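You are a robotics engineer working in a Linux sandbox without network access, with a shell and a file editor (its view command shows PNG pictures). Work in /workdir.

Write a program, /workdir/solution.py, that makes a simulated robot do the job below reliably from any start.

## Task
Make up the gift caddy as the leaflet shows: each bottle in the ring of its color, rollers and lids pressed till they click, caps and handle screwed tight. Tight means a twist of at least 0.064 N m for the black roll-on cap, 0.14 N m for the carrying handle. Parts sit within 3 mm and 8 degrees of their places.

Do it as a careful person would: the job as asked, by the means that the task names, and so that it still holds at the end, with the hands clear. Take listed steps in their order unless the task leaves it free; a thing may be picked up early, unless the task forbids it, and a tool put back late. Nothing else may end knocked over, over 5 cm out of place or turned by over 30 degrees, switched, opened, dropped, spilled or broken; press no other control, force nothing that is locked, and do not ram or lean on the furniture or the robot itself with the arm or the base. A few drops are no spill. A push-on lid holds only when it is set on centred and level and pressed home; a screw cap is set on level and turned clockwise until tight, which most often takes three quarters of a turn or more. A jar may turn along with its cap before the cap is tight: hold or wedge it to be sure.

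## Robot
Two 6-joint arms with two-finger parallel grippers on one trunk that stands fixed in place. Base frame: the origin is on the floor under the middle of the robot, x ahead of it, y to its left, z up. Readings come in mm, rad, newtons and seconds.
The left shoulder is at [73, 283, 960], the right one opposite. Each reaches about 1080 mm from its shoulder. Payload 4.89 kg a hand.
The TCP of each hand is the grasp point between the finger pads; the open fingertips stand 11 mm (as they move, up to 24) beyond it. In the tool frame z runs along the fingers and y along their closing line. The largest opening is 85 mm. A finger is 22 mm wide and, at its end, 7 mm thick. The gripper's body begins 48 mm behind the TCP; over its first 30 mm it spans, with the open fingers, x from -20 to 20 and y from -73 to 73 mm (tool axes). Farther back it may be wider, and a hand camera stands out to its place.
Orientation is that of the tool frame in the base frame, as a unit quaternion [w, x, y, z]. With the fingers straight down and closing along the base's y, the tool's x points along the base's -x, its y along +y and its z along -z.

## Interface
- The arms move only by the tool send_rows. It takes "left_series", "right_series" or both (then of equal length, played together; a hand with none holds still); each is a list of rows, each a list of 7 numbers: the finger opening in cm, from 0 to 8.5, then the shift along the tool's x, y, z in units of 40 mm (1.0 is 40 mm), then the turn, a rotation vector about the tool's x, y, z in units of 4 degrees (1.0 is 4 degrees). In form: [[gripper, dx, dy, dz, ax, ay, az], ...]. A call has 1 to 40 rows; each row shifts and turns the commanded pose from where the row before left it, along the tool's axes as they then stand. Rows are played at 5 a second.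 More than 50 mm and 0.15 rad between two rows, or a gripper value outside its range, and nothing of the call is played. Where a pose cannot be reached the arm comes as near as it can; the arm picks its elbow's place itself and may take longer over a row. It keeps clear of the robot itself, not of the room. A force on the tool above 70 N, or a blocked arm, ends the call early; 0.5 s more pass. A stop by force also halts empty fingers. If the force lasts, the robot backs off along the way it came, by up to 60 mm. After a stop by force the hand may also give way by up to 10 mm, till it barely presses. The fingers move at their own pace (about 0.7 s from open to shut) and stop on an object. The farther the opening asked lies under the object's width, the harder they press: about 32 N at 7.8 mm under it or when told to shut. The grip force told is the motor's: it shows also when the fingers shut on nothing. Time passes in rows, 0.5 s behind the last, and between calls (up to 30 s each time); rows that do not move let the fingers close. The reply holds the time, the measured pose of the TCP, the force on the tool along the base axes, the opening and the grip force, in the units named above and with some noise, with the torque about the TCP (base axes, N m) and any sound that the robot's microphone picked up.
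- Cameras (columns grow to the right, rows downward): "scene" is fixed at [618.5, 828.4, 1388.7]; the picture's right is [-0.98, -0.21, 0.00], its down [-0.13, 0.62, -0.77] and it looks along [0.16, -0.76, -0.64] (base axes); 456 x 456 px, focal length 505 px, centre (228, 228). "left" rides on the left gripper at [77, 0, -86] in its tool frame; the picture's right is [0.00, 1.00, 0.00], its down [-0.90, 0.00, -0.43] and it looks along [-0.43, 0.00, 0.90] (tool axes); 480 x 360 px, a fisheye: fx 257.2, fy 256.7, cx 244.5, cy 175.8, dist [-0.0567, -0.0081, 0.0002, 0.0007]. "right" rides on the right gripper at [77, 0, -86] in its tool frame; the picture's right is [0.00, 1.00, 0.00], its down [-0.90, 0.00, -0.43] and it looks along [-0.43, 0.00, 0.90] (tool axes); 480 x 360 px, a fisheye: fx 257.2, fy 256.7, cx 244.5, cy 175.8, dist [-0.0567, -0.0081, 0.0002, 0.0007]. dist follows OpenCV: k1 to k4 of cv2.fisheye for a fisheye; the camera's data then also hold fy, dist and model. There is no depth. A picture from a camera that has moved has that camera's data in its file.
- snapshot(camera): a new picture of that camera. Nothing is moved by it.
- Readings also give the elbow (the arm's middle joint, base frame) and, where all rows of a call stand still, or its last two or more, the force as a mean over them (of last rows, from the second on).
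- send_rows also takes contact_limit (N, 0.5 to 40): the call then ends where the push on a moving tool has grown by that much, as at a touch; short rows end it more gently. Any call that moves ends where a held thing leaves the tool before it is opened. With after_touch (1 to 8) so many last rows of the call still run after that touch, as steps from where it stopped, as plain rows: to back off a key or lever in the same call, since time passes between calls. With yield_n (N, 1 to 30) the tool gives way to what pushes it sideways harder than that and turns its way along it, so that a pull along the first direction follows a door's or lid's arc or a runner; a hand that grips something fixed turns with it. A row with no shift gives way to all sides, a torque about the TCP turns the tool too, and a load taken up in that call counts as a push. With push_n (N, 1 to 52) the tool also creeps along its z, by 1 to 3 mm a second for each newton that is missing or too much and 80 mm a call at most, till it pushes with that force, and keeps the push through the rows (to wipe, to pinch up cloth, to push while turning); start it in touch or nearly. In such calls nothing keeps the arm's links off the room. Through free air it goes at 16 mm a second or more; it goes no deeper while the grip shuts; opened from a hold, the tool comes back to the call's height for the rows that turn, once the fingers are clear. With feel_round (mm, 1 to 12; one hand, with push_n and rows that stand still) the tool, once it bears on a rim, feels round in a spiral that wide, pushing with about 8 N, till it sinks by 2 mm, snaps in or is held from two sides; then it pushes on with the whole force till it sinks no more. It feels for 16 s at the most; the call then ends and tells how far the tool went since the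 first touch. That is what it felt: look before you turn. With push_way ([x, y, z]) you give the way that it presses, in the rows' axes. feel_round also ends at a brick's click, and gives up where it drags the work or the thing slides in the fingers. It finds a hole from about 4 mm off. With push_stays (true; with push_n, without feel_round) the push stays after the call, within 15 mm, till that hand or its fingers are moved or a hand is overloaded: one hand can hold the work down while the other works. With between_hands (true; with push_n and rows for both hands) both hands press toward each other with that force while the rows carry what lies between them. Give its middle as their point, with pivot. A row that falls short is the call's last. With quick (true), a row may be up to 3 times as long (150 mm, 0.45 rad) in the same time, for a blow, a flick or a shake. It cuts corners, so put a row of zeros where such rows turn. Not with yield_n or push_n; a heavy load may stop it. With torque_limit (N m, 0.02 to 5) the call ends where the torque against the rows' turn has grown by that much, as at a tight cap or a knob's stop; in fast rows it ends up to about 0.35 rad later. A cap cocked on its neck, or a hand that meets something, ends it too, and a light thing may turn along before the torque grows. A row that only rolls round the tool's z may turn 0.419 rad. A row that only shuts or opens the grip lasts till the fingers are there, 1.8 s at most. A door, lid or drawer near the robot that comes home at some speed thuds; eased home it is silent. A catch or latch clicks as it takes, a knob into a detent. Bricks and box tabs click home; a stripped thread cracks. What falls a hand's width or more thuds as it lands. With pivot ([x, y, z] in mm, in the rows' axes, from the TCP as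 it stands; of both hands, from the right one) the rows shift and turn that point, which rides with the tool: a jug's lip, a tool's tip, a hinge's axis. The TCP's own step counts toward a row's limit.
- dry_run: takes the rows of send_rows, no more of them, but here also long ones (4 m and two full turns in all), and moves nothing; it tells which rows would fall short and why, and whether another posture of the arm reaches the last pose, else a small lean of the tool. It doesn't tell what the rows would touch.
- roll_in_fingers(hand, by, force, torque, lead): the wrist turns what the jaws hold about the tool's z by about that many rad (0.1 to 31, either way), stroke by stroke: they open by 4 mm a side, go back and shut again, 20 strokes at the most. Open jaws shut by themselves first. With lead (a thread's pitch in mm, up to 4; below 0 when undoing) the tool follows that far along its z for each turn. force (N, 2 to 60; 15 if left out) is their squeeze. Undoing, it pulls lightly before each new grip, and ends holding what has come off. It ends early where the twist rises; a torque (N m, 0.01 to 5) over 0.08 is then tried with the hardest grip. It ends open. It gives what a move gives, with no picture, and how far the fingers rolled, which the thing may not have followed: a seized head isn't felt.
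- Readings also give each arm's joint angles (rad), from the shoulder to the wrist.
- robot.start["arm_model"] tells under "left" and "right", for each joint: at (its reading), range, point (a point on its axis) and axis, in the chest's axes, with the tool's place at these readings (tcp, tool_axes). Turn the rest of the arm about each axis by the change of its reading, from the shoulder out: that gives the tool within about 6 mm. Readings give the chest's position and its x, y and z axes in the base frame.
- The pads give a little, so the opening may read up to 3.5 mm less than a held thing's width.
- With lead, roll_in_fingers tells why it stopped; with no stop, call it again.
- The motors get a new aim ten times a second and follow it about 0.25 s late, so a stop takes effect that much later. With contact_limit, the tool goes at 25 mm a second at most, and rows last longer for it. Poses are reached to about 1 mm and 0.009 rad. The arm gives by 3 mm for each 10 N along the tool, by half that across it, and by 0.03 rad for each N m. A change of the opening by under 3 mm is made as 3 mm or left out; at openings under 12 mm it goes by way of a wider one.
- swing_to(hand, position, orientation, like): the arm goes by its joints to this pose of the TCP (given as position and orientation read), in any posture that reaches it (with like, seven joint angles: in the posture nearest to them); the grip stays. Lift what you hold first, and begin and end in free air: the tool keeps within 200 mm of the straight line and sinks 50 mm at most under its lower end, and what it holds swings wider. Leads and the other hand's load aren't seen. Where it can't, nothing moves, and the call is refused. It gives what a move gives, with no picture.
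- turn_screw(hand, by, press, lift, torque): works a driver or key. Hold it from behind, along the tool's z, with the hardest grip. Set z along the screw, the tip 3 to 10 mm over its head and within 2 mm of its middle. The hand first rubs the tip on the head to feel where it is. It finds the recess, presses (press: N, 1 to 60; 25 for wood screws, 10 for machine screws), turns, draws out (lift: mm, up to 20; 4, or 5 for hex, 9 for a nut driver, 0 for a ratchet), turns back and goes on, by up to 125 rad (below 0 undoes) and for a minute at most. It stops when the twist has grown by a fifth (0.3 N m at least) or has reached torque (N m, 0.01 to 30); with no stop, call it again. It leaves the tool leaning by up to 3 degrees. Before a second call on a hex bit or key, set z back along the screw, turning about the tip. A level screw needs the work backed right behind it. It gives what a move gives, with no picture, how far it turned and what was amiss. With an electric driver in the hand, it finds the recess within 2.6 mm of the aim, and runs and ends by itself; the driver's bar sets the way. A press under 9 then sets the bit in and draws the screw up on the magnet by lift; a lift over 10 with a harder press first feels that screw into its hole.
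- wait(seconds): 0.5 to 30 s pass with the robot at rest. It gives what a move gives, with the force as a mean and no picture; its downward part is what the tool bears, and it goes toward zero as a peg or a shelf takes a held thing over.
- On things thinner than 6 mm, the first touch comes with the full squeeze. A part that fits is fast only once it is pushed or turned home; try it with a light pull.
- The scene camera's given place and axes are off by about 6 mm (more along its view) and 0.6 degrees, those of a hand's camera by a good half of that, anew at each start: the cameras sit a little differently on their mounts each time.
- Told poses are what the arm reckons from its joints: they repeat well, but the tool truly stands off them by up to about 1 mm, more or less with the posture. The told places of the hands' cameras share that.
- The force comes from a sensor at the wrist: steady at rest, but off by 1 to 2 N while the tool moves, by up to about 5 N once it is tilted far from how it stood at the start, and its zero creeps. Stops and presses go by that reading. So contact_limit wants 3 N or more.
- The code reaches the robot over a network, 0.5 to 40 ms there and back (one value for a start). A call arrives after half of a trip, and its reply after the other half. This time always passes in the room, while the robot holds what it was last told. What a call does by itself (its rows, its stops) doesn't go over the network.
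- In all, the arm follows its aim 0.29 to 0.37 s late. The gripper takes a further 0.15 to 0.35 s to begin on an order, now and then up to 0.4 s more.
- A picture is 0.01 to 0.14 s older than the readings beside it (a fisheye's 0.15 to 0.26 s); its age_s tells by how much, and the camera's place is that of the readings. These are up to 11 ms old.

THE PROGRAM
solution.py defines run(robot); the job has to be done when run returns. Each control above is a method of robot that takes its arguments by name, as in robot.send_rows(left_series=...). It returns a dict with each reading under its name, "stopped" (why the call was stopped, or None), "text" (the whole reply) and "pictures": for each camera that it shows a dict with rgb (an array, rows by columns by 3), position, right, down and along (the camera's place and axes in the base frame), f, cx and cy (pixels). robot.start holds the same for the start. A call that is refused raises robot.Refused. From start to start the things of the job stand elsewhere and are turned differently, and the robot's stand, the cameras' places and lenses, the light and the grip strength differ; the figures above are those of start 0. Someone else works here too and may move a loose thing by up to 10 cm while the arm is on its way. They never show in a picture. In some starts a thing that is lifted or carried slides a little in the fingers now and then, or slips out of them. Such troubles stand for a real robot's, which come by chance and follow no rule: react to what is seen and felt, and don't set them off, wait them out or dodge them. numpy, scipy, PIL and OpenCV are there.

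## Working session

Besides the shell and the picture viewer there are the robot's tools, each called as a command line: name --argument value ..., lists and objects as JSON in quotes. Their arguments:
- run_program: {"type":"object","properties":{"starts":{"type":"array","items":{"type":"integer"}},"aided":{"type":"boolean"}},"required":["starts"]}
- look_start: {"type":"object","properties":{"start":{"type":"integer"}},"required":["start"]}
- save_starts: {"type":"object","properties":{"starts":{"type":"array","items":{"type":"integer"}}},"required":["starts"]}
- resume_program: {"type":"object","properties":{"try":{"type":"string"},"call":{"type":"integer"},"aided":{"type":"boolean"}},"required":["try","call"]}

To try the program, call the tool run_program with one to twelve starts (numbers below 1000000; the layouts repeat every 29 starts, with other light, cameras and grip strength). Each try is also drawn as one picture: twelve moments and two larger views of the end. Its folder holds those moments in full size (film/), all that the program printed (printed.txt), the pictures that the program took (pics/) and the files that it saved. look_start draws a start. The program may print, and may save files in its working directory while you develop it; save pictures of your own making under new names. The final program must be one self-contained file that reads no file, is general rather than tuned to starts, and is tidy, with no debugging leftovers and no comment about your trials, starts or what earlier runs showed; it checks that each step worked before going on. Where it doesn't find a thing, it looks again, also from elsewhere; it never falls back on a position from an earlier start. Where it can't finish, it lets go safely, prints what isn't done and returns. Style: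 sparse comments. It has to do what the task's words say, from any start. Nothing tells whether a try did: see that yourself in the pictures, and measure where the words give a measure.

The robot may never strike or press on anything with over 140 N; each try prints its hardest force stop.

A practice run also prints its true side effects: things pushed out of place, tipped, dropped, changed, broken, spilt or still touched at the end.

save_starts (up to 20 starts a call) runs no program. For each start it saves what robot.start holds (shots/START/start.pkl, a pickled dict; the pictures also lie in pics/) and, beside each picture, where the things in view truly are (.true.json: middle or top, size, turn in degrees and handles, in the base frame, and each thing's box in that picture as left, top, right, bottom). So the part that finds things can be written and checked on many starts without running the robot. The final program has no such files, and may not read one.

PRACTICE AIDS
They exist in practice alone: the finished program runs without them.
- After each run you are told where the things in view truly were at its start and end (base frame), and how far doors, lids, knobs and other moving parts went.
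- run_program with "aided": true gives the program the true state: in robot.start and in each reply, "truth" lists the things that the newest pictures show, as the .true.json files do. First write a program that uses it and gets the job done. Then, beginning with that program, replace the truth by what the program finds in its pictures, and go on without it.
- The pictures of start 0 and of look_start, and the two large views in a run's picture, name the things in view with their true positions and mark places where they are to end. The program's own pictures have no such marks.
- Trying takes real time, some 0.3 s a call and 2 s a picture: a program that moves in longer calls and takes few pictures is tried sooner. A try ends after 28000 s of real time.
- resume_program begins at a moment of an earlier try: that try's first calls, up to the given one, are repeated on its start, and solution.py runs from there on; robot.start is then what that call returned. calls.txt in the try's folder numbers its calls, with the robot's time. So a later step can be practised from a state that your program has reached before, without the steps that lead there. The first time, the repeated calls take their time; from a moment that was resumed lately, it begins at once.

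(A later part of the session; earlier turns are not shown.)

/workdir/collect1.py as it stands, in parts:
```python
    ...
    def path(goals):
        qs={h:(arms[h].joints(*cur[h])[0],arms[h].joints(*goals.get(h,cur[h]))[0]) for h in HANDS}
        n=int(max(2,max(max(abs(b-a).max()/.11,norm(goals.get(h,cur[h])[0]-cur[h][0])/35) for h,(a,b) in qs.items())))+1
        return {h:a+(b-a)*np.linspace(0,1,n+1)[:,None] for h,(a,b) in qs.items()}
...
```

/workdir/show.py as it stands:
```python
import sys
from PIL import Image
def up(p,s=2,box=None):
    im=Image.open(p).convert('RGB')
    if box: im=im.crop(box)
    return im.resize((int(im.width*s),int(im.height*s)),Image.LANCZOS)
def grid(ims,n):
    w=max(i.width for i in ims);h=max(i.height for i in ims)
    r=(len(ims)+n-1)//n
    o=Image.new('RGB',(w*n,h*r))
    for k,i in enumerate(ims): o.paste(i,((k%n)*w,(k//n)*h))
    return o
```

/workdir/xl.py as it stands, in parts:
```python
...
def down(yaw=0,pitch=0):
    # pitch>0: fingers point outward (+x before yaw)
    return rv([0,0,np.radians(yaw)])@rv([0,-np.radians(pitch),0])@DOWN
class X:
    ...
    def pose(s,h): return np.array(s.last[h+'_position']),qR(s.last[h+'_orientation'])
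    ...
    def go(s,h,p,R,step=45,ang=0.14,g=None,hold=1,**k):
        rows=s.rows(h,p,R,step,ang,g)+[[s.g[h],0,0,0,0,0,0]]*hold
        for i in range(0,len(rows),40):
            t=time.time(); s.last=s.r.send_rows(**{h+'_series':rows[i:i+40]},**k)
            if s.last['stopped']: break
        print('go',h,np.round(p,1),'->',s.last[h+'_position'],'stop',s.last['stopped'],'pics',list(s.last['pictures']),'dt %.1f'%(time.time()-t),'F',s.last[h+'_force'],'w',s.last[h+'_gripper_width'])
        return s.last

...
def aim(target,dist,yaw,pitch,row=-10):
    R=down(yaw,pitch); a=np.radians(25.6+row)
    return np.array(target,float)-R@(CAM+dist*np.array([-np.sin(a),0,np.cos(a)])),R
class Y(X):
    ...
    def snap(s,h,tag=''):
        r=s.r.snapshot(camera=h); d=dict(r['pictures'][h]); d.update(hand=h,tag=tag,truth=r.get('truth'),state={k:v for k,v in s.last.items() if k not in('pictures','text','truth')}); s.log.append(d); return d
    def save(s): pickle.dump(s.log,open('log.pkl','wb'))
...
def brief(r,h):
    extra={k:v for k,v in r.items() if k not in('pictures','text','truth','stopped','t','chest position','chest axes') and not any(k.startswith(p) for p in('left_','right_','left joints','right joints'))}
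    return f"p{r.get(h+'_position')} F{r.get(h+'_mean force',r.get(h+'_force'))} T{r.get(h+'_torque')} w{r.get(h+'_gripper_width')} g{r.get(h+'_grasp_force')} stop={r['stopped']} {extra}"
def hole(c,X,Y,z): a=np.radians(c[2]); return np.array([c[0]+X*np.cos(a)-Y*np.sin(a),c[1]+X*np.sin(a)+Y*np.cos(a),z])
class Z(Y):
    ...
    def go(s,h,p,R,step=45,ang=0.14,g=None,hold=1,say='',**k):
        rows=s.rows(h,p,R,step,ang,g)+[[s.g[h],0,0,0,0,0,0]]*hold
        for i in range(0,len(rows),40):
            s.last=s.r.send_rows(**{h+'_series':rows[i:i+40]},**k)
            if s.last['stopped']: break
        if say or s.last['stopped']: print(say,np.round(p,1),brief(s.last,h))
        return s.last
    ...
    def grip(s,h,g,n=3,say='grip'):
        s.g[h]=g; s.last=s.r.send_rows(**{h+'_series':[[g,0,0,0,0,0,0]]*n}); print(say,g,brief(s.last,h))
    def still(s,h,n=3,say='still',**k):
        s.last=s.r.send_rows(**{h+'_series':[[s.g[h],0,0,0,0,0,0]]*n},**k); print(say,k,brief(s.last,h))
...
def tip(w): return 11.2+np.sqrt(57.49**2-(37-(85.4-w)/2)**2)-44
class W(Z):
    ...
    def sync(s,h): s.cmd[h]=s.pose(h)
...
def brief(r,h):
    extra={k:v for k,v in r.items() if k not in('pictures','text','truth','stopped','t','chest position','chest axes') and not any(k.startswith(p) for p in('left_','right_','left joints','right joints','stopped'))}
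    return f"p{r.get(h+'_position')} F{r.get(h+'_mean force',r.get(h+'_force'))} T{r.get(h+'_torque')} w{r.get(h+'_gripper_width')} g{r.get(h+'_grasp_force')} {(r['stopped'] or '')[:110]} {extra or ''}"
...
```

View /workdir/v/a.png

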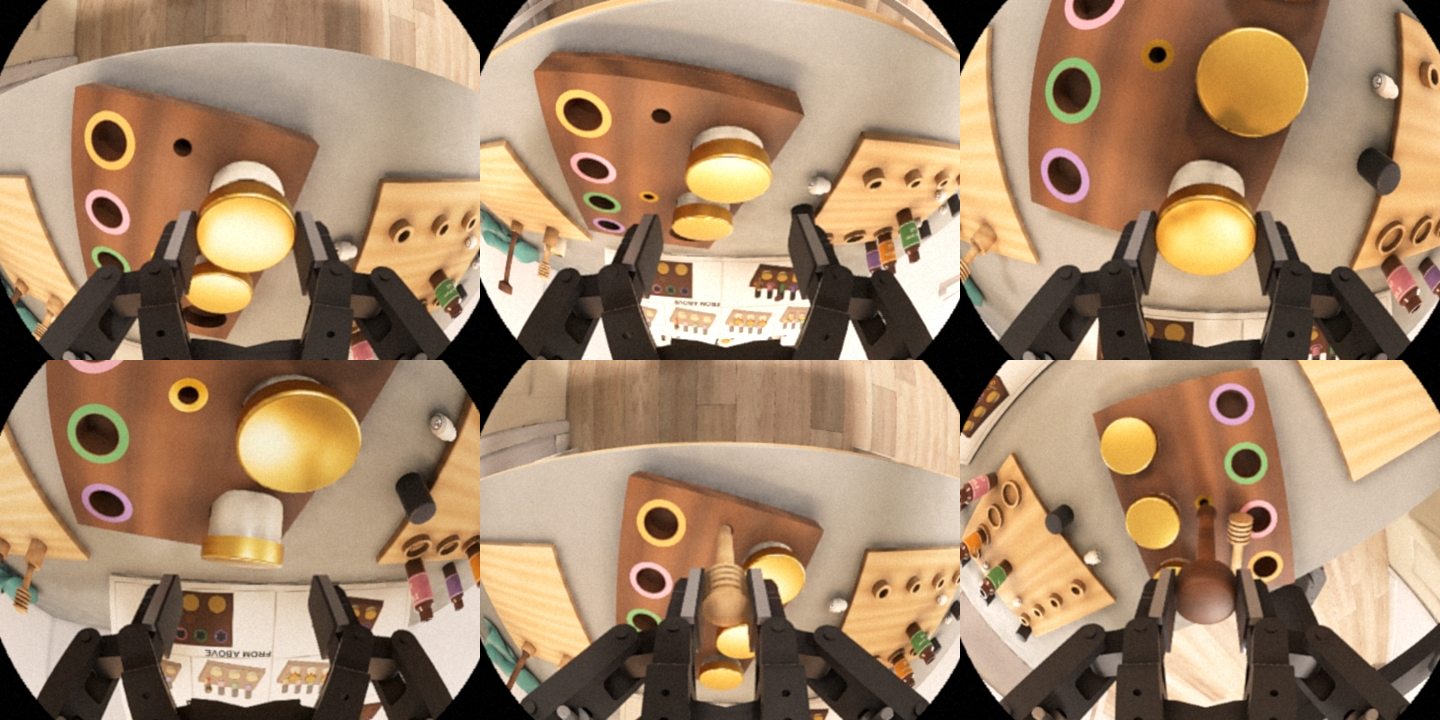

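```bash
cd /workdir; sed -n 28,36p runs/018_start9/calls.txt; cat > solution.py <<'E'
import sys; sys.path.insert(0,'/workdir')
from xl import *
C=(745.5,-7.4,164.3)
def run(robot):
    x=W(robot); h='right'; D=down(0)
    def tr(d): print([(t['name'][-8:],t['centre'],t['size'],t['tilt'],t['foot_top_z']) for t in d['truth'] if any(k in t['name'] for k in('lid','pot','handle','dipper'))])
    p=hole(C,0,-46,795+2+tip(48)); tr(x.snap(h))
    x.go(h,p-[0,0,28],D,step=1,contact_limit=4,say='set'); tr(x.snap(h))
    for i in range(3): x.still(h,5)
    tr(x.snap(h))
    x.grip(h,6.4,2); tr(x.snap(h)); x.go(h,[p[0],p[1],900],D,g=6.4,say='away')
    x.go(h,[p[0],p[1],900],D,g=0); x.go(h,[p[0],p[1],793+tip(0)],D); x.go(h,[p[0],p[1],780+tip(0)],D,step=1,contact_limit=4,say='touch'); x.still(h); print('top',x.pose(h)[0][2]-tip(0))
    for f in(10,20,30): x.still(h,10,push_n=f)
    tr(x.snap(h))
    x.sync(h); x.go(h,x.pose(h)[0]+[0,0,10],D); x.go(h,[p[0],p[1],780+tip(0)],D,step=1,contact_limit=4,say='touch'); x.still(h); print('top',x.pose(h)[0][2]-tip(0))
    x.go(h,[p[0],p[1],850],D); x.go(h,[p[0],p[1],850],D,g=7); x.go(h,[p[0],p[1],779+tip(49.5)],D); x.grip(h,4.2,2); x.go(h,[p[0],p[1],787+tip(49.5)],D,step=2,hold=2,say='lift'); tr(x.snap(h))
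E
```

```text
28 46.0 s send_rows
29 47.5 s send_rows
30 49.3 s send_rows
31 50.9 s send_rows
32 50.9 s snapshot
33 56.1 s send_rows
34 57.3 s send_rows
35 58.8 s send_rows
36 60.0 s send_rows
```

resume_program --try "runs/018_start9" --call 32 --aided true

```text
start 9: the program ran to its end; ended at 89 s after 27 calls; force stops 0; side effects: balm lid0 is still touched; picture: runs/020_start9/film.png
truly, at the start (base frame, mm): caddy block middle [746.0, -7.0, 752.0], turned 164.0 degrees; lavender roll-on bottle middle [964.0, 326.0, 777.0], turned -160.0 degrees; tea tree roll-on bottle middle [820.0, 298.0, 787.0], turned -79.0 degrees; rose roll-on bottle middle [926.0, 214.0, 787.0], turned 27.0 degrees; citrus roll-on bottle middle [886.0, 303.0, 787.0], turned -90.0 degrees; honey balm pot middle [958.0, -263.0, 757.0], turned 136.0 degrees; honey balm pot middle [813.0, -275.0, 767.0], turned -90.0 degrees; honey balm pot middle [801.0, -429.0, 757.0], turned 143.0 degrees; small honey dipper middle [893.0, -225.0, 794.0], turned -90.0 degrees; ball roller middle [767.0, 333.0, 758.0], turned 86.0 degrees; black roll-on cap middle [900.0, 422.0, 755.0], turned 147.0 degrees; ball roller middle [835.0, 420.0, 748.0], turned 165.0 degrees; black roll-on cap middle [716.0, 387.0, 765.0], turned 69.0 degrees; ball roller middle [848.0, 350.0, 758.0], turned -77.0 degrees; black roll-on cap middle [810.0, 429.0, 755.0], turned -165.0 degrees; ball roller middle [754.0, 141.0, 748.0], turned 77.0 degrees
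truly, at the end (base frame, mm): caddy block middle [746.0, -7.0, 752.0], turned 164.0 degrees; lavender roll-on bottle middle [964.0, 326.0, 777.0], turned -160.0 degrees; tea tree roll-on bottle middle [820.0, 298.0, 787.0], turned -79.0 degrees; rose roll-on bottle middle [926.0, 214.0, 787.0], turned 27.0 degrees; citrus roll-on bottle middle [886.0, 303.0, 787.0], turned -90.0 degrees; honey balm pot middle [958.0, -263.0, 757.0], turned 136.0 degrees; honey balm pot middle [759.0, 36.0, 774.0], turned -91.0 degrees; honey balm pot middle [689.0, 58.0, 766.0], turned 139.0 degrees; small honey dipper middle [893.0, -225.0, 794.0], turned -90.0 degrees; ball roller middle [767.0, 333.0, 758.0], turned 86.0 degrees; black roll-on cap middle [900.0, 422.0, 755.0], turned 147.0 degrees; ball roller middle [835.0, 420.0, 748.0], turned 165.0 degrees; black roll-on cap middle [716.0, 387.0, 765.0], turned 69.0 degrees; ball roller middle [848.0, 350.0, 758.0], turned -77.0 degrees; black roll-on cap middle [810.0, 429.0, 755.0], turned -165.0 degrees; ball roller middle [754.0, 141.0, 748.0], turned 77.0 degrees
.0, 44.0, 35.0], 0, [740.0, 775.0]), ('balm pot', [759.0, 37.0, 766.0], [44.0, 44.0, 35.0], 0, [749.0, 784.0]), ('balm pot', [689.0, 58.0, 766.0], [44.0, 44.0, 35.0], 0, [749.0, 784.0]), ('y dipper', [893.0, -225.0, 794.0], [22.0, 22.0, 89.0], 0, [750.0, 839.0])]
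grip 6.4 p[758.4, 36.7, 800.3] F[-0.35, -0.03, 0.21] T[0.02, -0.04, 0.01] w64.5 g0.1  {'heard': 'snap'}
[('balm pot', [958.0, -263.0, 757.0], [44.0, 44.0, 35.0], 0, [740.0, 775.0]), ('balm pot', [759.0, 37.0, 766.0], [44.0, 44.0, 35.0], 0, [749.0, 784.0]), ('balm pot', [689.0, 58.0, 766.0], [44.0, 44.0, 35.0], 0, [749.0, 784.0]), ('y dipper', [893.0, -225.0, 794.0], [22.0, 22.0, 89.0], 0, [750.0, 839.0])]
away [757.9  36.9 900. ] p[757.5, 36.3, 899.4] F[0.0, 0.2, -0.4] T[-0.04, 0.02, -0.01] w64.5 g0.0  
touch [757.9  36.9 804.4] p[757.8, 36.7, 812.2] F[0.2, -0.3, 0.8] T[0.02, 0.04, 0.02] w0.0 g33.4 stopped in row 10 (right hand): the force on the tool changed by as much as was asked; the commanded pose now  
still {} p[757.8, 36.7, 812.2] F[-0.08, -0.14, 0.52] T[0.0, 0.01, 0.02] w0.0 g33.0  
top 787.7932687527071
still {'push_n': 10} p[758.0, 36.9, 811.9] F[-1.77, -1.1, 9.27] T[-0.02, 0.01, 0.02] w0.0 g32.9  
still {'push_n': 20} p[758.2, 37.2, 811.7] F[-2.59, -1.57, 18.66] T[-0.02, 0.08, 0.01] w0.0 g33.0  
still {'push_n': 30} p[758.7, 37.7, 811.7] F[-5.2, -1.55, 29.06] T[-0.01, 0.2, 0.01] w0.0 g32.8  
[('balm pot', [958.0, -263.0, 757.0], [44.0, 44.0, 35.0], 0, [740.0, 775.0]), ('balm pot', [760.0, 38.0, 766.0], [44.0, 44.0, 35.0], 0, [749.0, 784.0]), ('balm pot', [689.0, 58.0, 766.0], [44.0, 44.0, 35.0], 0, [749.0, 784.0]), ('y dipper', [893.0, -225.0, 794.0], [22.0, 22.0, 89.0], 0, [750.0, 839.0])]
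touch [757.9  36.9 804.4] p[758.4, 37.8, 812.3] F[-0.3, 0.3, 2.0] T[0.02, 0.03, 0.01] w0.0 g33.2 stopped in row 5 (right hand): the force on the tool changed by as much as was asked; the commanded pose now l 
still {} p[757.8, 37.1, 812.3] F[0.34, 0.2, 2.35] T[0.04, -0.06, 0.01] w0.0 g32.6  
top 787.8932687527071
grip 4.2 p[757.9, 35.9, 799.8] F[-0.11, -0.25, 0.27] T[0.04, -0.04, 0.01] w49.5 g42.1  
lift [757.9  36.9 808.4] p[757.6, 35.8, 807.0] F[-0.01, -0.06, -0.8] T[-0.01, 0.0, 0.0] w49.5 g42.5  
[('balm pot', [958.0, -263.0, 757.0], [44.0, 44.0, 35.0], 0, [740.0, 775.0]), ('balm pot', [759.0, 36.0, 774.0], [44.0, 44.0, 35.0], 1, [756.0, 792.0]), ('balm pot', [689.0, 58.0, 766.0], [44.0, 44.0, 35.0], 0, [749.0, 784.0]), ('y dipper', [893.0, -225.0, 794.0], [22.0, 22.0, 89.0], 0, [750.0, 839.0])]
```

```bash
cd /workdir; cat > solution.py <<'E'
import sys; sys.path.insert(0,'/workdir')
from xl import *
C=(745.5,-7.4,164.3)
def run(robot):
    x=W(robot); h='right'; D=down(0)
    x.go('left',[620,400,1050],D)
    def tr(d): print([(t['name'][-8:],t['centre'],t['yaw'],t['tilt'],t['foot_top_z']) for t in d['truth'] if any(k in t['name'] for k in('caddy','handle','dipper'))])
    def pick(p,zt,w,op,R=D,top=930):
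        x.go(h,[p[0],p[1],top],R,g=op/10); x.go(h,[p[0],p[1],zt+tip(w)],R,step=25,hold=1); x.grip(h,(w-8)/10,2); x.go(h,[p[0],p[1],top],R)
    pick((893,-225.1),750+66,22,50,top=960)
    p=hole(C,92,-3,769+66+tip(22))+[1.5,1,0]; x.go(h,[p[0],p[1],960],D); x.go(h,p,D,hold=2); x.snap(h)
    x.go(h,p-[0,0,32],D,step=1.5,contact_limit=4,say='set'); x.still(h); print('dipper foot',x.pose(h)[0][2]-tip(22)-66)
    x.still(h,5,push_n=8,feel_round=4); x.sync(h); print('dipper foot',x.pose(h)[0][2]-tip(22)-66); tr(x.snap(h))
    x.grip(h,4,2); x.go(h,[p[0],p[1],1000],D); tr(x.snap(h))
    pick((892.7,-325.6),760+116,31,60,top=1000)
    p=hole(C,0,0,771+116+tip(31)); x.go(h,[p[0],p[1],1000],D); R=down(150); x.go(h,[p[0],p[1],1000],R); x.go(h,p,R,hold=2); x.snap(h)
    x.go(h,p-[0,0,20],R,step=.7,contact_limit=4,say='set'); x.still(h); print('handle foot',x.pose(h)[0][2]-tip(31)-116)
    x.grip(h,5,3); x.still(h,10); x.snap(h); x.grip(h,2.3,3)
    x.sync(h)
    for k in range(4):
        for j in range(4):
            x.last=robot.send_rows(right_series=[[2.3,0,0,0,0,0,4]]*4+[[2.3,0,0,0,0,0,0]]*0,push_n=6,torque_limit=.3); print(k,j,brief(x.last,h))
            if x.last['stopped']: break
        if x.last['stopped']: break
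        x.sync(h); x.grip(h,4.5,2); x.last=robot.send_rows(right_series=[[4.5,0,0,0,0,0,-5.33]]*12); x.grip(h,2.3,2)
    x.still(h); tr(x.snap(h)); x.save()
E
```

```text
(no output)
```

run_program --starts '[9]' --aided true

```text
start 9: the program ran to its end; ended at 119 s after 59 calls; force stops 0; side effects: caddy handle is still touched; picture: runs/021_start9/film.png
truly, at the start (base frame, mm): caddy block middle [746.0, -7.0, 752.0], turned 164.0 degrees; lavender roll-on bottle middle [964.0, 326.0, 777.0], turned -160.0 degrees; tea tree roll-on bottle middle [820.0, 298.0, 787.0], turned -79.0 degrees; rose roll-on bottle middle [926.0, 214.0, 787.0], turned 27.0 degrees; citrus roll-on bottle middle [886.0, 303.0, 787.0], turned -90.0 degrees; honey balm pot middle [958.0, -263.0, 757.0], turned 136.0 degrees; honey balm pot middle [813.0, -275.0, 767.0], turned -90.0 degrees; honey balm pot middle [801.0, -429.0, 757.0], turned 143.0 degrees; small honey dipper middle [893.0, -225.0, 794.0], turned -90.0 degrees; ball roller middle [767.0, 333.0, 758.0], turned 86.0 degrees; black roll-on cap middle [900.0, 422.0, 755.0], turned 147.0 degrees; ball roller middle [835.0, 420.0, 748.0], turned 165.0 degrees; black roll-on cap middle [716.0, 387.0, 765.0], turned 69.0 degrees; ball roller middle [848.0, 350.0, 758.0], turned -77.0 degrees; black roll-on cap middle [810.0, 429.0, 755.0], turned -165.0 degrees; ball roller middle [754.0, 141.0, 748.0], turned 77.0 degrees
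truly, at the end (base frame, mm): caddy block middle [745.0, -6.0, 752.0], turned 164.0 degrees; lavender roll-on bottle middle [964.0, 326.0, 777.0], turned -160.0 degrees; tea tree roll-on bottle middle [820.0, 298.0, 787.0], turned -79.0 degrees; rose roll-on bottle middle [926.0, 214.0, 787.0], turned 27.0 degrees; citrus roll-on bottle middle [886.0, 303.0, 787.0], turned -90.0 degrees; honey balm pot middle [958.0, -263.0, 757.0], turned 136.0 degrees; honey balm pot middle [813.0, -275.0, 767.0], turned -90.0 degrees; honey balm pot middle [801.0, -429.0, 757.0], turned 143.0 degrees; small honey dipper middle [657.0, 22.0, 794.0], turned -76.0 degrees; ball roller middle [767.0, 333.0, 758.0], turned 86.0 degrees; black roll-on cap middle [900.0, 422.0, 755.0], turned 147.0 degrees; ball roller middle [835.0, 420.0, 748.0], turned 165.0 degrees; black roll-on cap middle [716.0, 387.0, 765.0], turned 69.0 degrees; ball roller middle [848.0, 350.0, 758.0], turned -77.0 degrees; black roll-on cap middle [810.0, 429.0, 755.0], turned -165.0 degrees; ball roller middle [754.0, 141.0, 748.0], turned 77.0 degrees
-0.04, -0.02, 0.02] w32.0 g40.4  
handle foot 761.6514333808877
grip 5 p[744.7, -6.0, 901.5] F[-0.14, 0.19, 0.42] T[0.0, -0.01, 0.02] w50.5 g0.0  
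still {} p[744.7, -6.0, 901.5] F[-0.13, 0.13, 0.4] T[-0.06, -0.01, 0.03] w50.5 g0.1  
grip 2.3 p[744.7, -5.9, 901.6] F[-0.1, 0.12, 0.49] T[-0.03, -0.02, 0.02] w31.5 g41.7  
0 0 p[745.4, -6.1, 901.3] F[0.6, 0.2, 5.3] T[0.12, -0.06, 0.01] w31.5 g41.4  
0 1 p[744.3, -5.3, 901.0] F[-1.6, 1.6, 5.4] T[0.24, 0.17, 0.0] w31.5 g41.9  
0 2 p[745.6, -5.3, 900.9] F[0.8, 2.4, 4.4] T[0.36, -0.03, 0.02] w31.5 g42.4  
0 3 p[745.2, -6.1, 895.8] F[0.0, -0.8, 1.9] T[0.06, -0.03, 0.0] w31.5 g39.1  
grip 4.5 p[745.3, -6.0, 894.8] F[-0.32, -0.03, 0.25] T[-0.01, -0.05, 0.0] w45.2 g0.0  
grip 2.3 p[744.9, -6.8, 894.8] F[-0.69, -2.04, 0.09] T[0.02, -0.04, 0.01] w31.5 g41.6  
1 0 p[744.5, -6.7, 894.5] F[-4.4, -4.0, 5.8] T[-0.01, -0.34, 0.03] w31.5 g41.3  
1 1 p[744.4, -6.5, 894.3] F[-2.1, -1.4, 5.5] T[-0.38, -0.17, 0.04] w31.5 g41.6  
1 2 p[744.3, -6.4, 894.0] F[-0.7, -0.5, 7.2] T[-0.28, 0.23, 0.05] w31.5 g41.6  
1 3 p[744.7, -6.2, 893.6] F[-1.1, -1.2, 5.1] T[-0.01, 0.0, 0.03] w31.5 g41.3  
grip 4.5 p[744.6, -6.2, 893.6] F[-0.28, -0.42, -0.06] T[0.01, -0.03, 0.0] w44.8 g0.1  
grip 2.3 p[744.7, -6.3, 890.8] F[-1.16, -0.79, -0.09] T[-0.03, 0.03, 0.0] w31.5 g40.6  
2 0 p[744.6, -6.4, 890.5] F[-2.3, -1.0, 7.7] T[-0.03, 0.03, 0.04] w31.5 g40.5  
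2 1 p[744.5, -6.5, 890.3] F[-1.4, -0.3, 5.6] T[-0.25, -0.09, 0.04] w31.5 g40.7  
2 2 p[744.6, -6.4, 890.1] F[-1.0, -0.8, 5.5] T[-0.16, 0.13, 0.04] w31.5 g40.4  
2 3 p[744.9, -6.1, 889.8] F[-1.3, -1.3, 5.4] T[0.0, 0.13, 0.04] w31.5 g40.5  
grip 4.5 p[744.9, -6.1, 889.9] F[-0.11, -0.16, -0.04] T[0.05, -0.01, 0.01] w45.2 g0.1  
grip 2.3 p[744.9, -6.3, 886.2] F[-0.55, -0.67, 0.2] T[0.05, -0.02, -0.01] w31.5 g40.1  
3 0 p[745.0, -6.2, 885.9] F[-2.2, -1.5, 5.5] T[0.03, -0.25, 0.04] w31.5 g39.8  
3 1 p[745.0, -6.4, 885.7] F[-1.5, -0.7, 5.8] T[-0.23, -0.11, 0.05] w31.5 g40.3  
3 2 p[744.9, -6.3, 885.4] F[-0.5, -2.8, 5.8] T[-0.18, 0.1, 0.04] w31.5 g40.4  
3 3 p[744.9, -6.4, 885.2] F[-1.3, -1.1, 5.8] T[0.03, 0.03, 0.04] w31.5 g40.5  
grip 4.5 p[744.8, -6.4, 885.2] F[-0.15, -0.3, 0.06] T[0.05, 0.0, 0.01] w45.2 g0.0  
grip 2.3 p[744.9, -6.3, 881.7] F[-0.58, -0.55, 0.17] T[0.03, -0.04, 0.02] w31.2 g41.9  
still {} p[744.9, -6.3, 881.7] F[-0.5, -0.51, 0.07] T[0.04, -0.08, 0.02] w31.2 g41.7  
[('dy block', [745.0, -6.0, 752.0], 164.0, 0, [740.0, 765.0]), ('y dipper', [657.0, 22.0, 794.0], -76.0, 0, [749.0, 838.0])]
```

```bash
cd /workdir; cut -c1-200 runs/021_start9/printed.txt; cat dev/t2.log
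```

```text
grip 1.4 p[892.6, -225.2, 841.8] F[-0.45, 0.26, 0.34] T[-0.06, -0.07, 0.0] w22.0 g41.8  
set [659.2  21.4 827.4] p[659.4, 21.4, 840.8] F[0.1, 0.1, 0.6] T[-0.02, -0.01, 0.02] w22.0 g41.4 stopped in row 16 (right hand): the force on the tool changed by as much as was asked; the commanded po
still {} p[659.4, 21.5, 840.8] F[-0.3, 0.14, 0.3] T[-0.04, -0.03, 0.02] w22.0 g42.2  
dipper foot 750.3548246574438
still {'push_n': 8, 'feel_round': 4} p[659.9, 21.4, 838.8] F[-0.51, -0.75, 7.81] T[-0.25, 0.02, 0.02] w21.2 g40.6  {'the right tool went since the first touch': [0.3, 0.0, -2.2]}
dipper foot 748.3548246574438
[('dy block', [745.0, -7.0, 752.0], 165.0, 0, [740.0, 765.0]), ('y dipper', [659.0, 21.0, 794.0], -75.0, 3, [749.0, 839.0])]
grip 4 p[659.9, 21.3, 838.8] F[0.13, 0.13, 0.15] T[-0.03, 0.04, 0.0] w40.0 g0.0  
[('dy block', [745.0, -7.0, 752.0], 165.0, 0, [740.0, 765.0]), ('y dipper', [657.0, 19.0, 794.0], -75.0, 1, [749.0, 838.0])]
grip 2.3 p[894.3, -323.1, 894.8] F[0.06, 0.02, 0.17] T[0.01, 0.03, 0.02] w32.0 g40.9  
set [745.5  -7.4 890.8] p[744.7, -6.0, 901.5] F[0.2, 0.2, 1.1] T[-0.04, 0.02, 0.02] w32.0 g41.0 stopped in row 13 (right hand): the force on the tool changed by as much as was asked; the commanded pos
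still {} p[744.7, -6.0, 901.5] F[-0.08, 0.18, 0.57] T[-0.04, -0.02, 0.02] w32.0 g40.4  
handle foot 761.6514333808877
grip 5 p[744.7, -6.0, 901.5] F[-0.14, 0.19, 0.42] T[0.0, -0.01, 0.02] w50.5 g0.0  
still {} p[744.7, -6.0, 901.5] F[-0.13, 0.13, 0.4] T[-0.06, -0.01, 0.03] w50.5 g0.1  
grip 2.3 p[744.7, -5.9, 901.6] F[-0.1, 0.12, 0.49] T[-0.03, -0.02, 0.02] w31.5 g41.7  
0 0 p[745.4, -6.1, 901.3] F[0.6, 0.2, 5.3] T[0.12, -0.06, 0.01] w31.5 g41.4  
0 1 p[744.3, -5.3, 901.0] F[-1.6, 1.6, 5.4] T[0.24, 0.17, 0.0] w31.5 g41.9  
0 2 p[745.6, -5.3, 900.9] F[0.8, 2.4, 4.4] T[0.36, -0.03, 0.02] w31.5 g42.4  
0 3 p[745.2, -6.1, 895.8] F[0.0, -0.8, 1.9] T[0.06, -0.03, 0.0] w31.5 g39.1  
grip 4.5 p[745.3, -6.0, 894.8] F[-0.32, -0.03, 0.25] T[-0.01, -0.05, 0.0] w45.2 g0.0  
grip 2.3 p[744.9, -6.8, 894.8] F[-0.69, -2.04, 0.09] T[0.02, -0.04, 0.01] w31.5 g41.6  
1 0 p[744.5, -6.7, 894.5] F[-4.4, -4.0, 5.8] T[-0.01, -0.34, 0.03] w31.5 g41.3  
1 1 p[744.4, -6.5, 894.3] F[-2.1, -1.4, 5.5] T[-0.38, -0.17, 0.04] w31.5 g41.6  
1 2 p[744.3, -6.4, 894.0] F[-0.7, -0.5, 7.2] T[-0.28, 0.23, 0.05] w31.5 g41.6  
1 3 p[744.7, -6.2, 893.6] F[-1.1, -1.2, 5.1] T[-0.01, 0.0, 0.03] w31.5 g41.3  
grip 4.5 p[744.6, -6.2, 893.6] F[-0.28, -0.42, -0.06] T[0.01, -0.03, 0.0] w44.8 g0.1  
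grip 2.3 p[744.7, -6.3, 890.8] F[-1.16, -0.79, -0.09] T[-0.03, 0.03, 0.0] w31.5 g40.6  
2 0 p[744.6, -6.4, 890.5] F[-2.3, -1.0, 7.7] T[-0.03, 0.03, 0.04] w31.5 g40.5  
2 1 p[744.5, -6.5, 890.3] F[-1.4, -0.3, 5.6] T[-0.25, -0.09, 0.04] w31.5 g40.7  
2 2 p[744.6, -6.4, 890.1] F[-1.0, -0.8, 5.5] T[-0.16, 0.13, 0.04] w31.5 g40.4  
2 3 p[744.9, -6.1, 889.8] F[-1.3, -1.3, 5.4] T[0.0, 0.13, 0.04] w31.5 g40.5  
grip 4.5 p[744.9, -6.1, 889.9] F[-0.11, -0.16, -0.04] T[0.05, -0.01, 0.01] w45.2 g0.1  
grip 2.3 p[744.9, -6.3, 886.2] F[-0.55, -0.67, 0.2] T[0.05, -0.02, -0.01] w31.5 g40.1  
3 0 p[745.0, -6.2, 885.9] F[-2.2, -1.5, 5.5] T[0.03, -0.25, 0.04] w31.5 g39.8  
3 1 p[745.0, -6.4, 885.7] F[-1.5, -0.7, 5.8] T[-0.23, -0.11, 0.05] w31.5 g40.3  
3 2 p[744.9, -6.3, 885.4] F[-0.5, -2.8, 5.8] T[-0.18, 0.1, 0.04] w31.5 g40.4  
3 3 p[744.9, -6.4, 885.2] F[-1.3, -1.1, 5.8] T[0.03, 0.03, 0.04] w31.5 g40.5  
grip 4.5 p[744.8, -6.4, 885.2] F[-0.15, -0.3, 0.06] T[0.05, 0.0, 0.01] w45.2 g0.0  
grip 2.3 p[744.9, -6.3, 881.7] F[-0.58, -0.55, 0.17] T[0.03, -0.04, 0.02] w31.2 g41.9  
still {} p[744.9, -6.3, 881.7] F[-0.5, -0.51, 0.07] T[0.04, -0.08, 0.02] w31.2 g41.7  
[('dy block', [745.0, -6.0, 752.0], 164.0, 0, [740.0, 765.0]), ('y dipper', [657.0, 22.0, 794.0], -76.0, 0, [749.0, 838.0])]
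722 pictures
1 0.00 176 308 187 30 48 78 427 61 16 135 43 339 79 59 38 89 159 152 80
3445 0.10 127 167 116 92 71 351 183 101 19 171 49 215 71 54 53 134 74 151 142
7311 0.20 122 159 104 87 68 332 168 96 18 164 47 183 68 51 52 128 74 141 136
11019 0.30 118 155 100 84 67 329 163 91 17 160 45 177 65 49 51 118 70 135 129
14796 0.40 116 150 98 80 63 311 157 89 17 156 43 161 63 47 50 115 70 128 123
```

```bash
cd /workdir; grep -n "" runs/021_start9/calls.txt | sed -n '14,30p' | tr '\n' ';'; cat > solution.py <<'E'
import sys; sys.path.insert(0,'/workdir')
from xl import *
C=(745.2,-6.3,164.3)
def run(robot):
    x=W(robot); h='right'; D=down(0)
    def fine(p,R,**k):
        x.go(h,p,R,hold=1,**k); x.sync(h); x.go(h,p,R,hold=1); x.sync(h)
    def top(p,z,R):
        fine([p[0],p[1],z+8+tip(0)],R,g=0); x.go(h,[p[0],p[1],z-15+tip(0)],R,step=1,contact_limit=3); x.still(h); print('top',x.pose(h)[0][2]-tip(0)); x.go(h,[p[0],p[1],z+20+tip(0)],R)
    x.grip(h,5,2); p,R=x.pose(h); x.go(h,p+[0,0,60],R); x.go(h,p+[0,0,60],down(150),g=0); R=down(150)
    top(C,900,R)
    x.go('left',[620,300,1050],down(-60)); x.go('left',*aim([745,-7,790],170,-80,45,-5),hold=1); x.snap('left')
    x.go(h,[C[0],C[1],945],R,g=5)
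    for k in range(6):
        fine([C[0],C[1],897],R,g=5); x.grip(h,2.3,2)
        for j in range(4):
            x.last=robot.send_rows(right_series=[[2.3,0,0,.28*1.25/6.28/40,0,0,4]]*4+[[2.3,0,0,0,0,0,0]]*2,torque_limit=.3); print(k,j,brief(x.last,h))
            if x.last['stopped']: break
        x.snap('left')
        if x.last['stopped']: break
        x.grip(h,4.5,2); x.last=robot.send_rows(right_series=[[4.5,0,0,0,0,0,-5.33]]*12); x.sync(h)
    x.still(h); x.grip(h,5,2); p,R=x.pose(h); x.sync(h); x.go(h,p+[0,0,60],R); top(C,900,R); x.snap('left'); print(x.log[-1]['truth'][0]); x.save()
E
```

```text
14:14 39.8 s send_rows;15:15 39.8 s snapshot;16:16 42.5 s send_rows;17:17 44.3 s send_rows;18:18 46.5 s send_rows;19:19 47.8 s send_rows;20:20 50.0 s send_rows;21:21 54.4 s send_rows;22:22 55.9 s send_rows;23:23 55.9 s snapshot;24:24 58.9 s send_rows;25:25 60.2 s send_rows;26:26 61.8 s send_rows;27:27 64.4 s send_rows;28:28 64.4 s snapshot;29:29 66.9 s send_rows;30:30 68.3 s send_rows;
```

resume_program --try "runs/021_start9" --call 59 --aided true

```text
start 9: the program ran to its end; ended at 194 s after 48 calls; force stops 0; side effects: none; picture: runs/022_start9/film.png
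truly, at the start (base frame, mm): caddy block middle [746.0, -7.0, 752.0], turned 164.0 degrees; lavender roll-on bottle middle [964.0, 326.0, 777.0], turned -160.0 degrees; tea tree roll-on bottle middle [820.0, 298.0, 787.0], turned -79.0 degrees; rose roll-on bottle middle [926.0, 214.0, 787.0], turned 27.0 degrees; citrus roll-on bottle middle [886.0, 303.0, 787.0], turned -90.0 degrees; honey balm pot middle [958.0, -263.0, 757.0], turned 136.0 degrees; honey balm pot middle [813.0, -275.0, 767.0], turned -90.0 degrees; honey balm pot middle [801.0, -429.0, 757.0], turned 143.0 degrees; small honey dipper middle [893.0, -225.0, 794.0], turned -90.0 degrees; ball roller middle [767.0, 333.0, 758.0], turned 86.0 degrees; black roll-on cap middle [900.0, 422.0, 755.0], turned 147.0 degrees; ball roller middle [835.0, 420.0, 748.0], turned 165.0 degrees; black roll-on cap middle [716.0, 387.0, 765.0], turned 69.0 degrees; ball roller middle [848.0, 350.0, 758.0], turned -77.0 degrees; black roll-on cap middle [810.0, 429.0, 755.0], turned -165.0 degrees; ball roller middle [754.0, 141.0, 748.0], turned 77.0 degrees
truly, at the end (base frame, mm): caddy block middle [745.0, -6.0, 752.0], turned 154.0 degrees; lavender roll-on bottle middle [964.0, 326.0, 777.0], turned -160.0 degrees; tea tree roll-on bottle middle [820.0, 298.0, 787.0], turned -79.0 degrees; rose roll-on bottle middle [926.0, 214.0, 787.0], turned 27.0 degrees; citrus roll-on bottle middle [886.0, 303.0, 787.0], turned -90.0 degrees; honey balm pot middle [958.0, -263.0, 757.0], turned 136.0 degrees; honey balm pot middle [813.0, -275.0, 767.0], turned -90.0 degrees; honey balm pot middle [801.0, -429.0, 757.0], turned 143.0 degrees; small honey dipper middle [663.0, 37.0, 794.0], turned -87.0 degrees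; ball roller middle [767.0, 333.0, 758.0], turned 86.0 degrees; black roll-on cap middle [900.0, 422.0, 755.0], turned 147.0 degrees; ball roller middle [835.0, 420.0, 748.0], turned 165.0 degrees; black roll-on cap middle [716.0, 387.0, 765.0], turned 69.0 degrees; ball roller middle [848.0, 350.0, 758.0], turned -77.0 degrees; black roll-on cap middle [810.0, 429.0, 755.0], turned -165.0 degrees; ball roller middle [754.0, 141.0, 748.0], turned 77.0 degrees
grip 5 p[744.9, -6.3, 881.8] F[-0.36, -0.34, 0.13] T[0.06, -0.03, 0.02] w50.5 g0.0  
 [745.2  -6.3 909.4] p[745.8, -5.9, 913.4] F[-0.3, -0.2, 0.7] T[0.03, -0.03, 0.02] w0.0 g30.0 stopped in row 21 (right hand): the force on the tool changed by as much as was asked; the commanded pose now  
still {} p[745.8, -5.9, 913.5] F[-0.39, -0.18, 0.48] T[0.03, -0.04, 0.02] w0.0 g30.7  
top 889.0932687527071
grip 2.3 p[745.2, -6.5, 897.1] F[0.16, -0.36, 0.23] T[-0.02, 0.02, 0.04] w31.2 g42.3  
0 0 p[744.9, -6.7, 896.9] F[-0.13, -0.41, -0.05] T[0.02, 0.06, 0.0] w31.2 g42.0  
0 1 p[744.5, -6.6, 897.0] F[-1.01, -0.46, -0.03] T[0.09, 0.0, 0.01] w31.2 g42.0  
0 2 p[744.5, -6.2, 896.7] F[-1.15, 1.39, 2.47] T[0.07, 0.0, 0.04] w31.2 g42.3  
0 3 p[745.2, -5.7, 896.4] F[-0.21, 0.8, 2.38] T[0.03, -0.05, 0.04] w31.2 g42.1  
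grip 4.5 p[745.0, -6.4, 895.7] F[0.0, 0.13, 0.61] T[0.1, 0.02, 0.01] w44.8 g0.1  
grip 2.3 p[744.6, -5.8, 897.9] F[-0.08, 0.04, -0.28] T[0.0, -0.02, 0.0] w30.8 g42.6  
1 0 p[744.6, -5.7, 897.7] F[-0.16, -0.36, 2.38] T[0.17, 0.09, 0.01] w30.8 g42.2  
1 1 p[744.7, -5.8, 897.5] F[0.12, -0.72, 2.66] T[0.3, 0.07, 0.03] w30.8 g42.0  
1 2 p[744.7, -6.0, 897.0] F[0.01, -0.54, 3.02] T[0.21, -0.06, 0.04] w30.8 g42.2  
1 3 p[744.6, -6.2, 896.8] F[-0.04, 0.14, 3.1] T[0.07, -0.09, 0.03] w30.8 g42.0  
grip 4.5 p[744.6, -6.3, 895.9] F[-0.08, -0.19, 0.86] T[0.04, 0.0, 0.01] w45.2 g0.1  
grip 2.3 p[744.6, -6.0, 897.2] F[0.11, -0.34, 0.05] T[0.03, 0.0, 0.0] w30.8 g41.6  
2 0 p[744.7, -6.0, 897.0] F[-0.12, -0.03, -0.07] T[0.06, -0.03, -0.02] w30.8 g41.9  
2 1 p[744.8, -6.0, 896.8] F[0.03, -0.27, 0.26] T[0.03, -0.01, 0.0] w30.8 g42.7  
2 2 p[744.8, -6.1, 896.8] F[-0.4, 0.6, 0.1] T[0.0, -0.03, -0.21] w30.8 g41.8 stopped in row 4 (right hand): the torque grew by the amount asked; the commanded pose is now the measured one 
still {} p[744.8, -6.1, 896.8] F[-0.52, 0.61, 0.0] T[0.02, -0.01, -0.2] w30.8 g41.3  
grip 5 p[744.8, -6.3, 896.7] F[-0.14, -0.85, -0.36] T[0.08, -0.04, -0.01] w50.5 g0.0  
 [745.2  -6.3 909.4] p[745.6, -6.4, 910.9] F[-0.3, 0.0, 0.8] T[-0.01, -0.02, 0.01] w0.0 g33.0 stopped in row 23 (right hand): the force on the tool changed by as much as was asked; the commanded pose now  
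still {} p[745.6, -6.4, 911.0] F[-0.14, -0.01, 0.48] T[0.01, 0.05, 0.01] w0.0 g31.3  
top 886.5932687527071
{'name': 'caddy block', 'centre': [745.0, -6.0, 752.0], 'size': [230.0, 156.0, 25.0], 'yaw': 154.0, 'tilt': 0, 'foot_top_z': [740.0, 765.0]}
```

```bash
cd /workdir; cut -c1-200 runs/022_start9/printed.txt | head -20; python - <<'E'
from show import *
import glob
fs=sorted(glob.glob('runs/022_start9/pics/*_left.png')); fs=[f for f in fs if '000' not in f]
grid([up(f,2,(120,0,360,260)) for f in (fs[0],fs[1],fs[-1])],3).save('v/a.png'); print(fs)
E
```

```text
grip 5 p[744.9, -6.3, 881.8] F[-0.36, -0.34, 0.13] T[0.06, -0.03, 0.02] w50.5 g0.0  
 [745.2  -6.3 909.4] p[745.8, -5.9, 913.4] F[-0.3, -0.2, 0.7] T[0.03, -0.03, 0.02] w0.0 g30.0 stopped in row 21 (right hand): the force on the tool changed by as much as was asked; the commanded pose 
still {} p[745.8, -5.9, 913.5] F[-0.39, -0.18, 0.48] T[0.03, -0.04, 0.02] w0.0 g30.7  
top 889.0932687527071
grip 2.3 p[745.2, -6.5, 897.1] F[0.16, -0.36, 0.23] T[-0.02, 0.02, 0.04] w31.2 g42.3  
0 0 p[744.9, -6.7, 896.9] F[-0.13, -0.41, -0.05] T[0.02, 0.06, 0.0] w31.2 g42.0  
0 1 p[744.5, -6.6, 897.0] F[-1.01, -0.46, -0.03] T[0.09, 0.0, 0.01] w31.2 g42.0  
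0 2 p[744.5, -6.2, 896.7] F[-1.15, 1.39, 2.47] T[0.07, 0.0, 0.04] w31.2 g42.3  
0 3 p[745.2, -5.7, 896.4] F[-0.21, 0.8, 2.38] T[0.03, -0.05, 0.04] w31.2 g42.1  
grip 4.5 p[745.0, -6.4, 895.7] F[0.0, 0.13, 0.61] T[0.1, 0.02, 0.01] w44.8 g0.1  
grip 2.3 p[744.6, -5.8, 897.9] F[-0.08, 0.04, -0.28] T[0.0, -0.02, 0.0] w30.8 g42.6  
1 0 p[744.6, -5.7, 897.7] F[-0.16, -0.36, 2.38] T[0.17, 0.09, 0.01] w30.8 g42.2  
1 1 p[744.7, -5.8, 897.5] F[0.12, -0.72, 2.66] T[0.3, 0.07, 0.03] w30.8 g42.0  
1 2 p[744.7, -6.0, 897.0] F[0.01, -0.54, 3.02] T[0.21, -0.06, 0.04] w30.8 g42.2  
1 3 p[744.6, -6.2, 896.8] F[-0.04, 0.14, 3.1] T[0.07, -0.09, 0.03] w30.8 g42.0  
grip 4.5 p[744.6, -6.3, 895.9] F[-0.08, -0.19, 0.86] T[0.04, 0.0, 0.01] w45.2 g0.1  
grip 2.3 p[744.6, -6.0, 897.2] F[0.11, -0.34, 0.05] T[0.03, 0.0, 0.0] w30.8 g41.6  
2 0 p[744.7, -6.0, 897.0] F[-0.12, -0.03, -0.07] T[0.06, -0.03, -0.02] w30.8 g41.9  
2 1 p[744.8, -6.0, 896.8] F[0.03, -0.27, 0.26] T[0.03, -0.01, 0.0] w30.8 g42.7  
2 2 p[744.8, -6.1, 896.8] F[-0.4, 0.6, 0.1] T[0.0, -0.03, -0.21] w30.8 g41.8 stopped in row 4 (right hand): the torque grew by the amount asked; the commanded pose is now the measured one 
['runs/022_start9/pics/090_left.png', 'runs/022_start9/pics/101_left.png', 'runs/022_start9/pics/113_left.png', 'runs/022_start9/pics/123_left.png', 'runs/022_start9/pics/133_left.png']
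```

View /workdir/v/a.png

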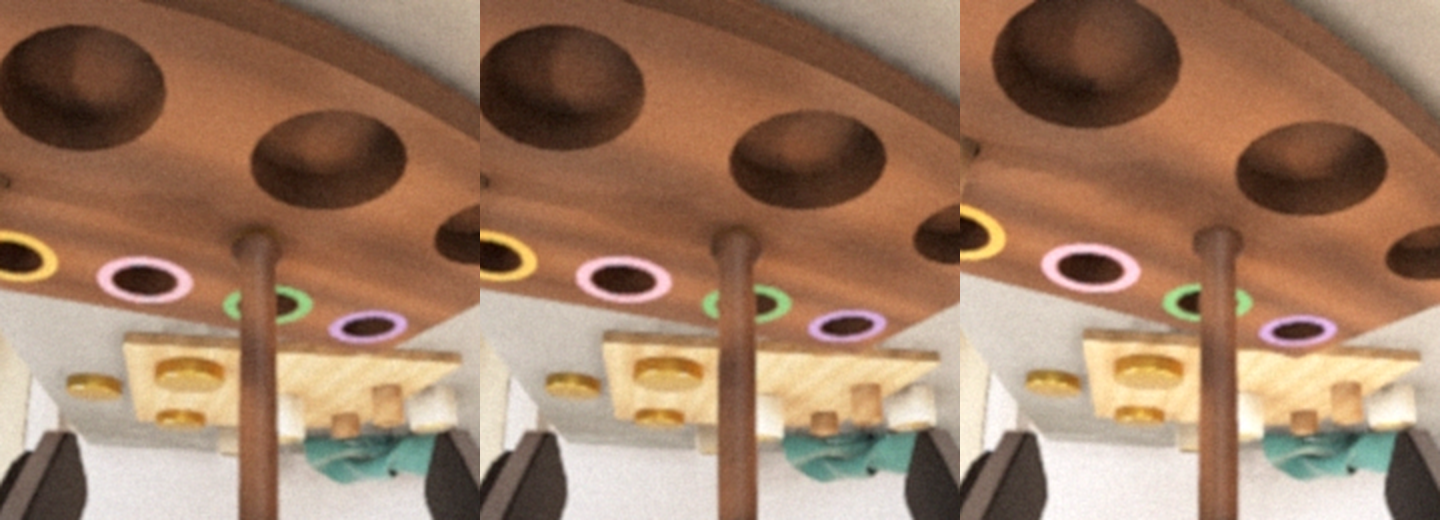

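```bash
cd /workdir; for r in 012 013 014; do echo == $r; cut -c1-170 runs/${r}_start1/printed.txt | tail -22; done
```

```text
== 012
== 013
jgo [776.6 -58.6 930.5] [-0.    0.97  0.98  1.06  0.33  0.66] [-0.002, 0.967, 0.0, 0.977, 1.061, 0.337, 0.656] p[776.8, -58.4, 930.3] F[1.9, -2.5, -0.3] T[-0.06, 0.09, 0.
pre [776.6 -58.6 800.5] p[776.9, -58.4, 800.1] F[1.9, -2.2, 0.5] T[-0.15, 0.07, 0.28] w38.2 g0.1  
at [764.  -11.3 790.1] p[765.8, -14.5, 792.2] F[3.7, -7.7, 5.2] T[-0.72, -0.05, 0.35] w38.2 g0.1  
grip 1.8 p[765.0, -13.1, 791.4] F[3.99, -6.49, 4.18] T[-0.56, -0.03, 0.42] w18.0 g0.3  
down [760.2   2.9 854. ] p[763.4, 4.9, 866.1] F[2.7, 4.7, 19.2] T[0.51, -0.15, -0.07] w40.0 g5.5  
grip 1.8 p[763.9, 5.3, 870.1] F[3.6, 6.96, 23.9] T[0.65, -0.17, -0.13] w19.4 g5.1  
0.25 [763.3, 4.5, 869.5] [1.63, 4.65, 24.59] [0.56, -0.17, -0.06] [-0.09, 0.14, 0.27] -0.398 None
0.50 [762.5, 2.7, 869.1] [-1.77, 2.89, 25.14] [0.53, -0.15, 0.0] [-0.16, 0.14, 0.15] -0.641 None
0.75 [760.3, 2.3, 869.6] [-5.06, 1.26, 25.72] [0.27, 0.4, 0.06] [-0.18, 0.09, 0.17] -0.892 None
1.00 [758.9, 1.7, 869.7] [-7.83, 0.38, 26.98] [0.33, 0.38, 0.1] [-0.12, 0.13, 0.08] -1.14 None
 [760.2   2.9 853.4] p[759.8, 1.6, 869.9] F[-1.8, -0.9, 3.8] T[0.17, 0.0, 0.0] w18.7 g0.6 stopped in row 4 (left hand): the held thing left the tool; the commanded pose i
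Traceback (most recent call last):
  File "solution.py", line 17, in run
    print('%.2f'%tot,r['left_position'],r['left_mean force'],r['left_torque'],r['right_torque'],r['left_joint angles'][6],r.get('heard'))
                                        ~^^^^^^^^^^^^^^^^^^^
KeyError: 'left_mean force'
== 014
[760.7, 2.4, 852.6] [-0.9, -1.2, 0.4] 0.11 0.13 -0.253 None
[760.8, 2.3, 852.6] [-0.4, -0.7, 0.2] 0.3 -0.07 -0.281 None
[760.8, 2.3, 852.6] [-0.4, -0.8, 0.2] 0.27 -0.04 -0.307 None
[760.8, 2.3, 852.6] [-0.6, -0.7, 0.2] 0.22 0.01 -0.34 None
[760.8, 2.3, 852.6] [-0.9, -0.4, 0.5] 0.2 0.04 -0.368 None
[760.8, 2.3, 852.6] [-0.5, -0.2, 0.3] 0.18 0.04 -0.401 None
[760.8, 2.3, 852.6] [-0.3, -0.4, 0.5] 0.14 0.09 -0.431 None
[760.8, 2.3, 852.6] [-0.9, -0.7, -0.1] 0.09 0.08 -0.463 None
[760.8, 2.3, 852.6] [-0.6, -0.6, -0.1] 0.16 0.08 -0.496 None
[760.9, 2.4, 852.6] [-0.2, -0.9, -0.1] 0.3 -0.08 -0.52 None
[760.9, 2.4, 852.6] [-0.2, -1.0, 0.1] 0.39 -0.13 -0.545 None
[760.9, 2.5, 852.7] [-0.5, -0.6, 0.4] 0.47 -0.26 -0.574 None
[761.0, 2.6, 852.7] [-0.1, -0.8, 0.0] 0.54 -0.34 -0.602 None
[761.0, 2.6, 852.7] [-0.4, -0.7, -0.2] 0.48 -0.25 -0.635 None
[760.9, 2.7, 852.7] [-0.4, -0.6, 0.1] 0.44 -0.22 -0.667 None
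[761.0, 2.7, 852.6] [-0.4, -0.6, 0.0] 0.41 -0.17 -0.7 None
[761.0, 2.7, 852.6] [-0.6, -0.9, 0.1] 0.4 -0.18 -0.726 None
[761.0, 2.8, 852.6] [-0.7, -0.7, 0.1] 0.38 -0.21 -0.759 None
[761.0, 2.8, 852.6] [-0.3, -0.8, 0.1] 0.36 -0.16 -0.785 None
[761.0, 2.8, 852.6] [-0.6, -0.7, 0.2] 0.32 -0.13 -0.82 None
[761.0, 2.9, 852.6] [-0.9, -0.6, -0.1] 0.3 -0.11 -0.853 None
[761.0, 2.9, 852.5] [-0.6, -0.8, -0.2] 0.28 -0.08 -0.88 None
```

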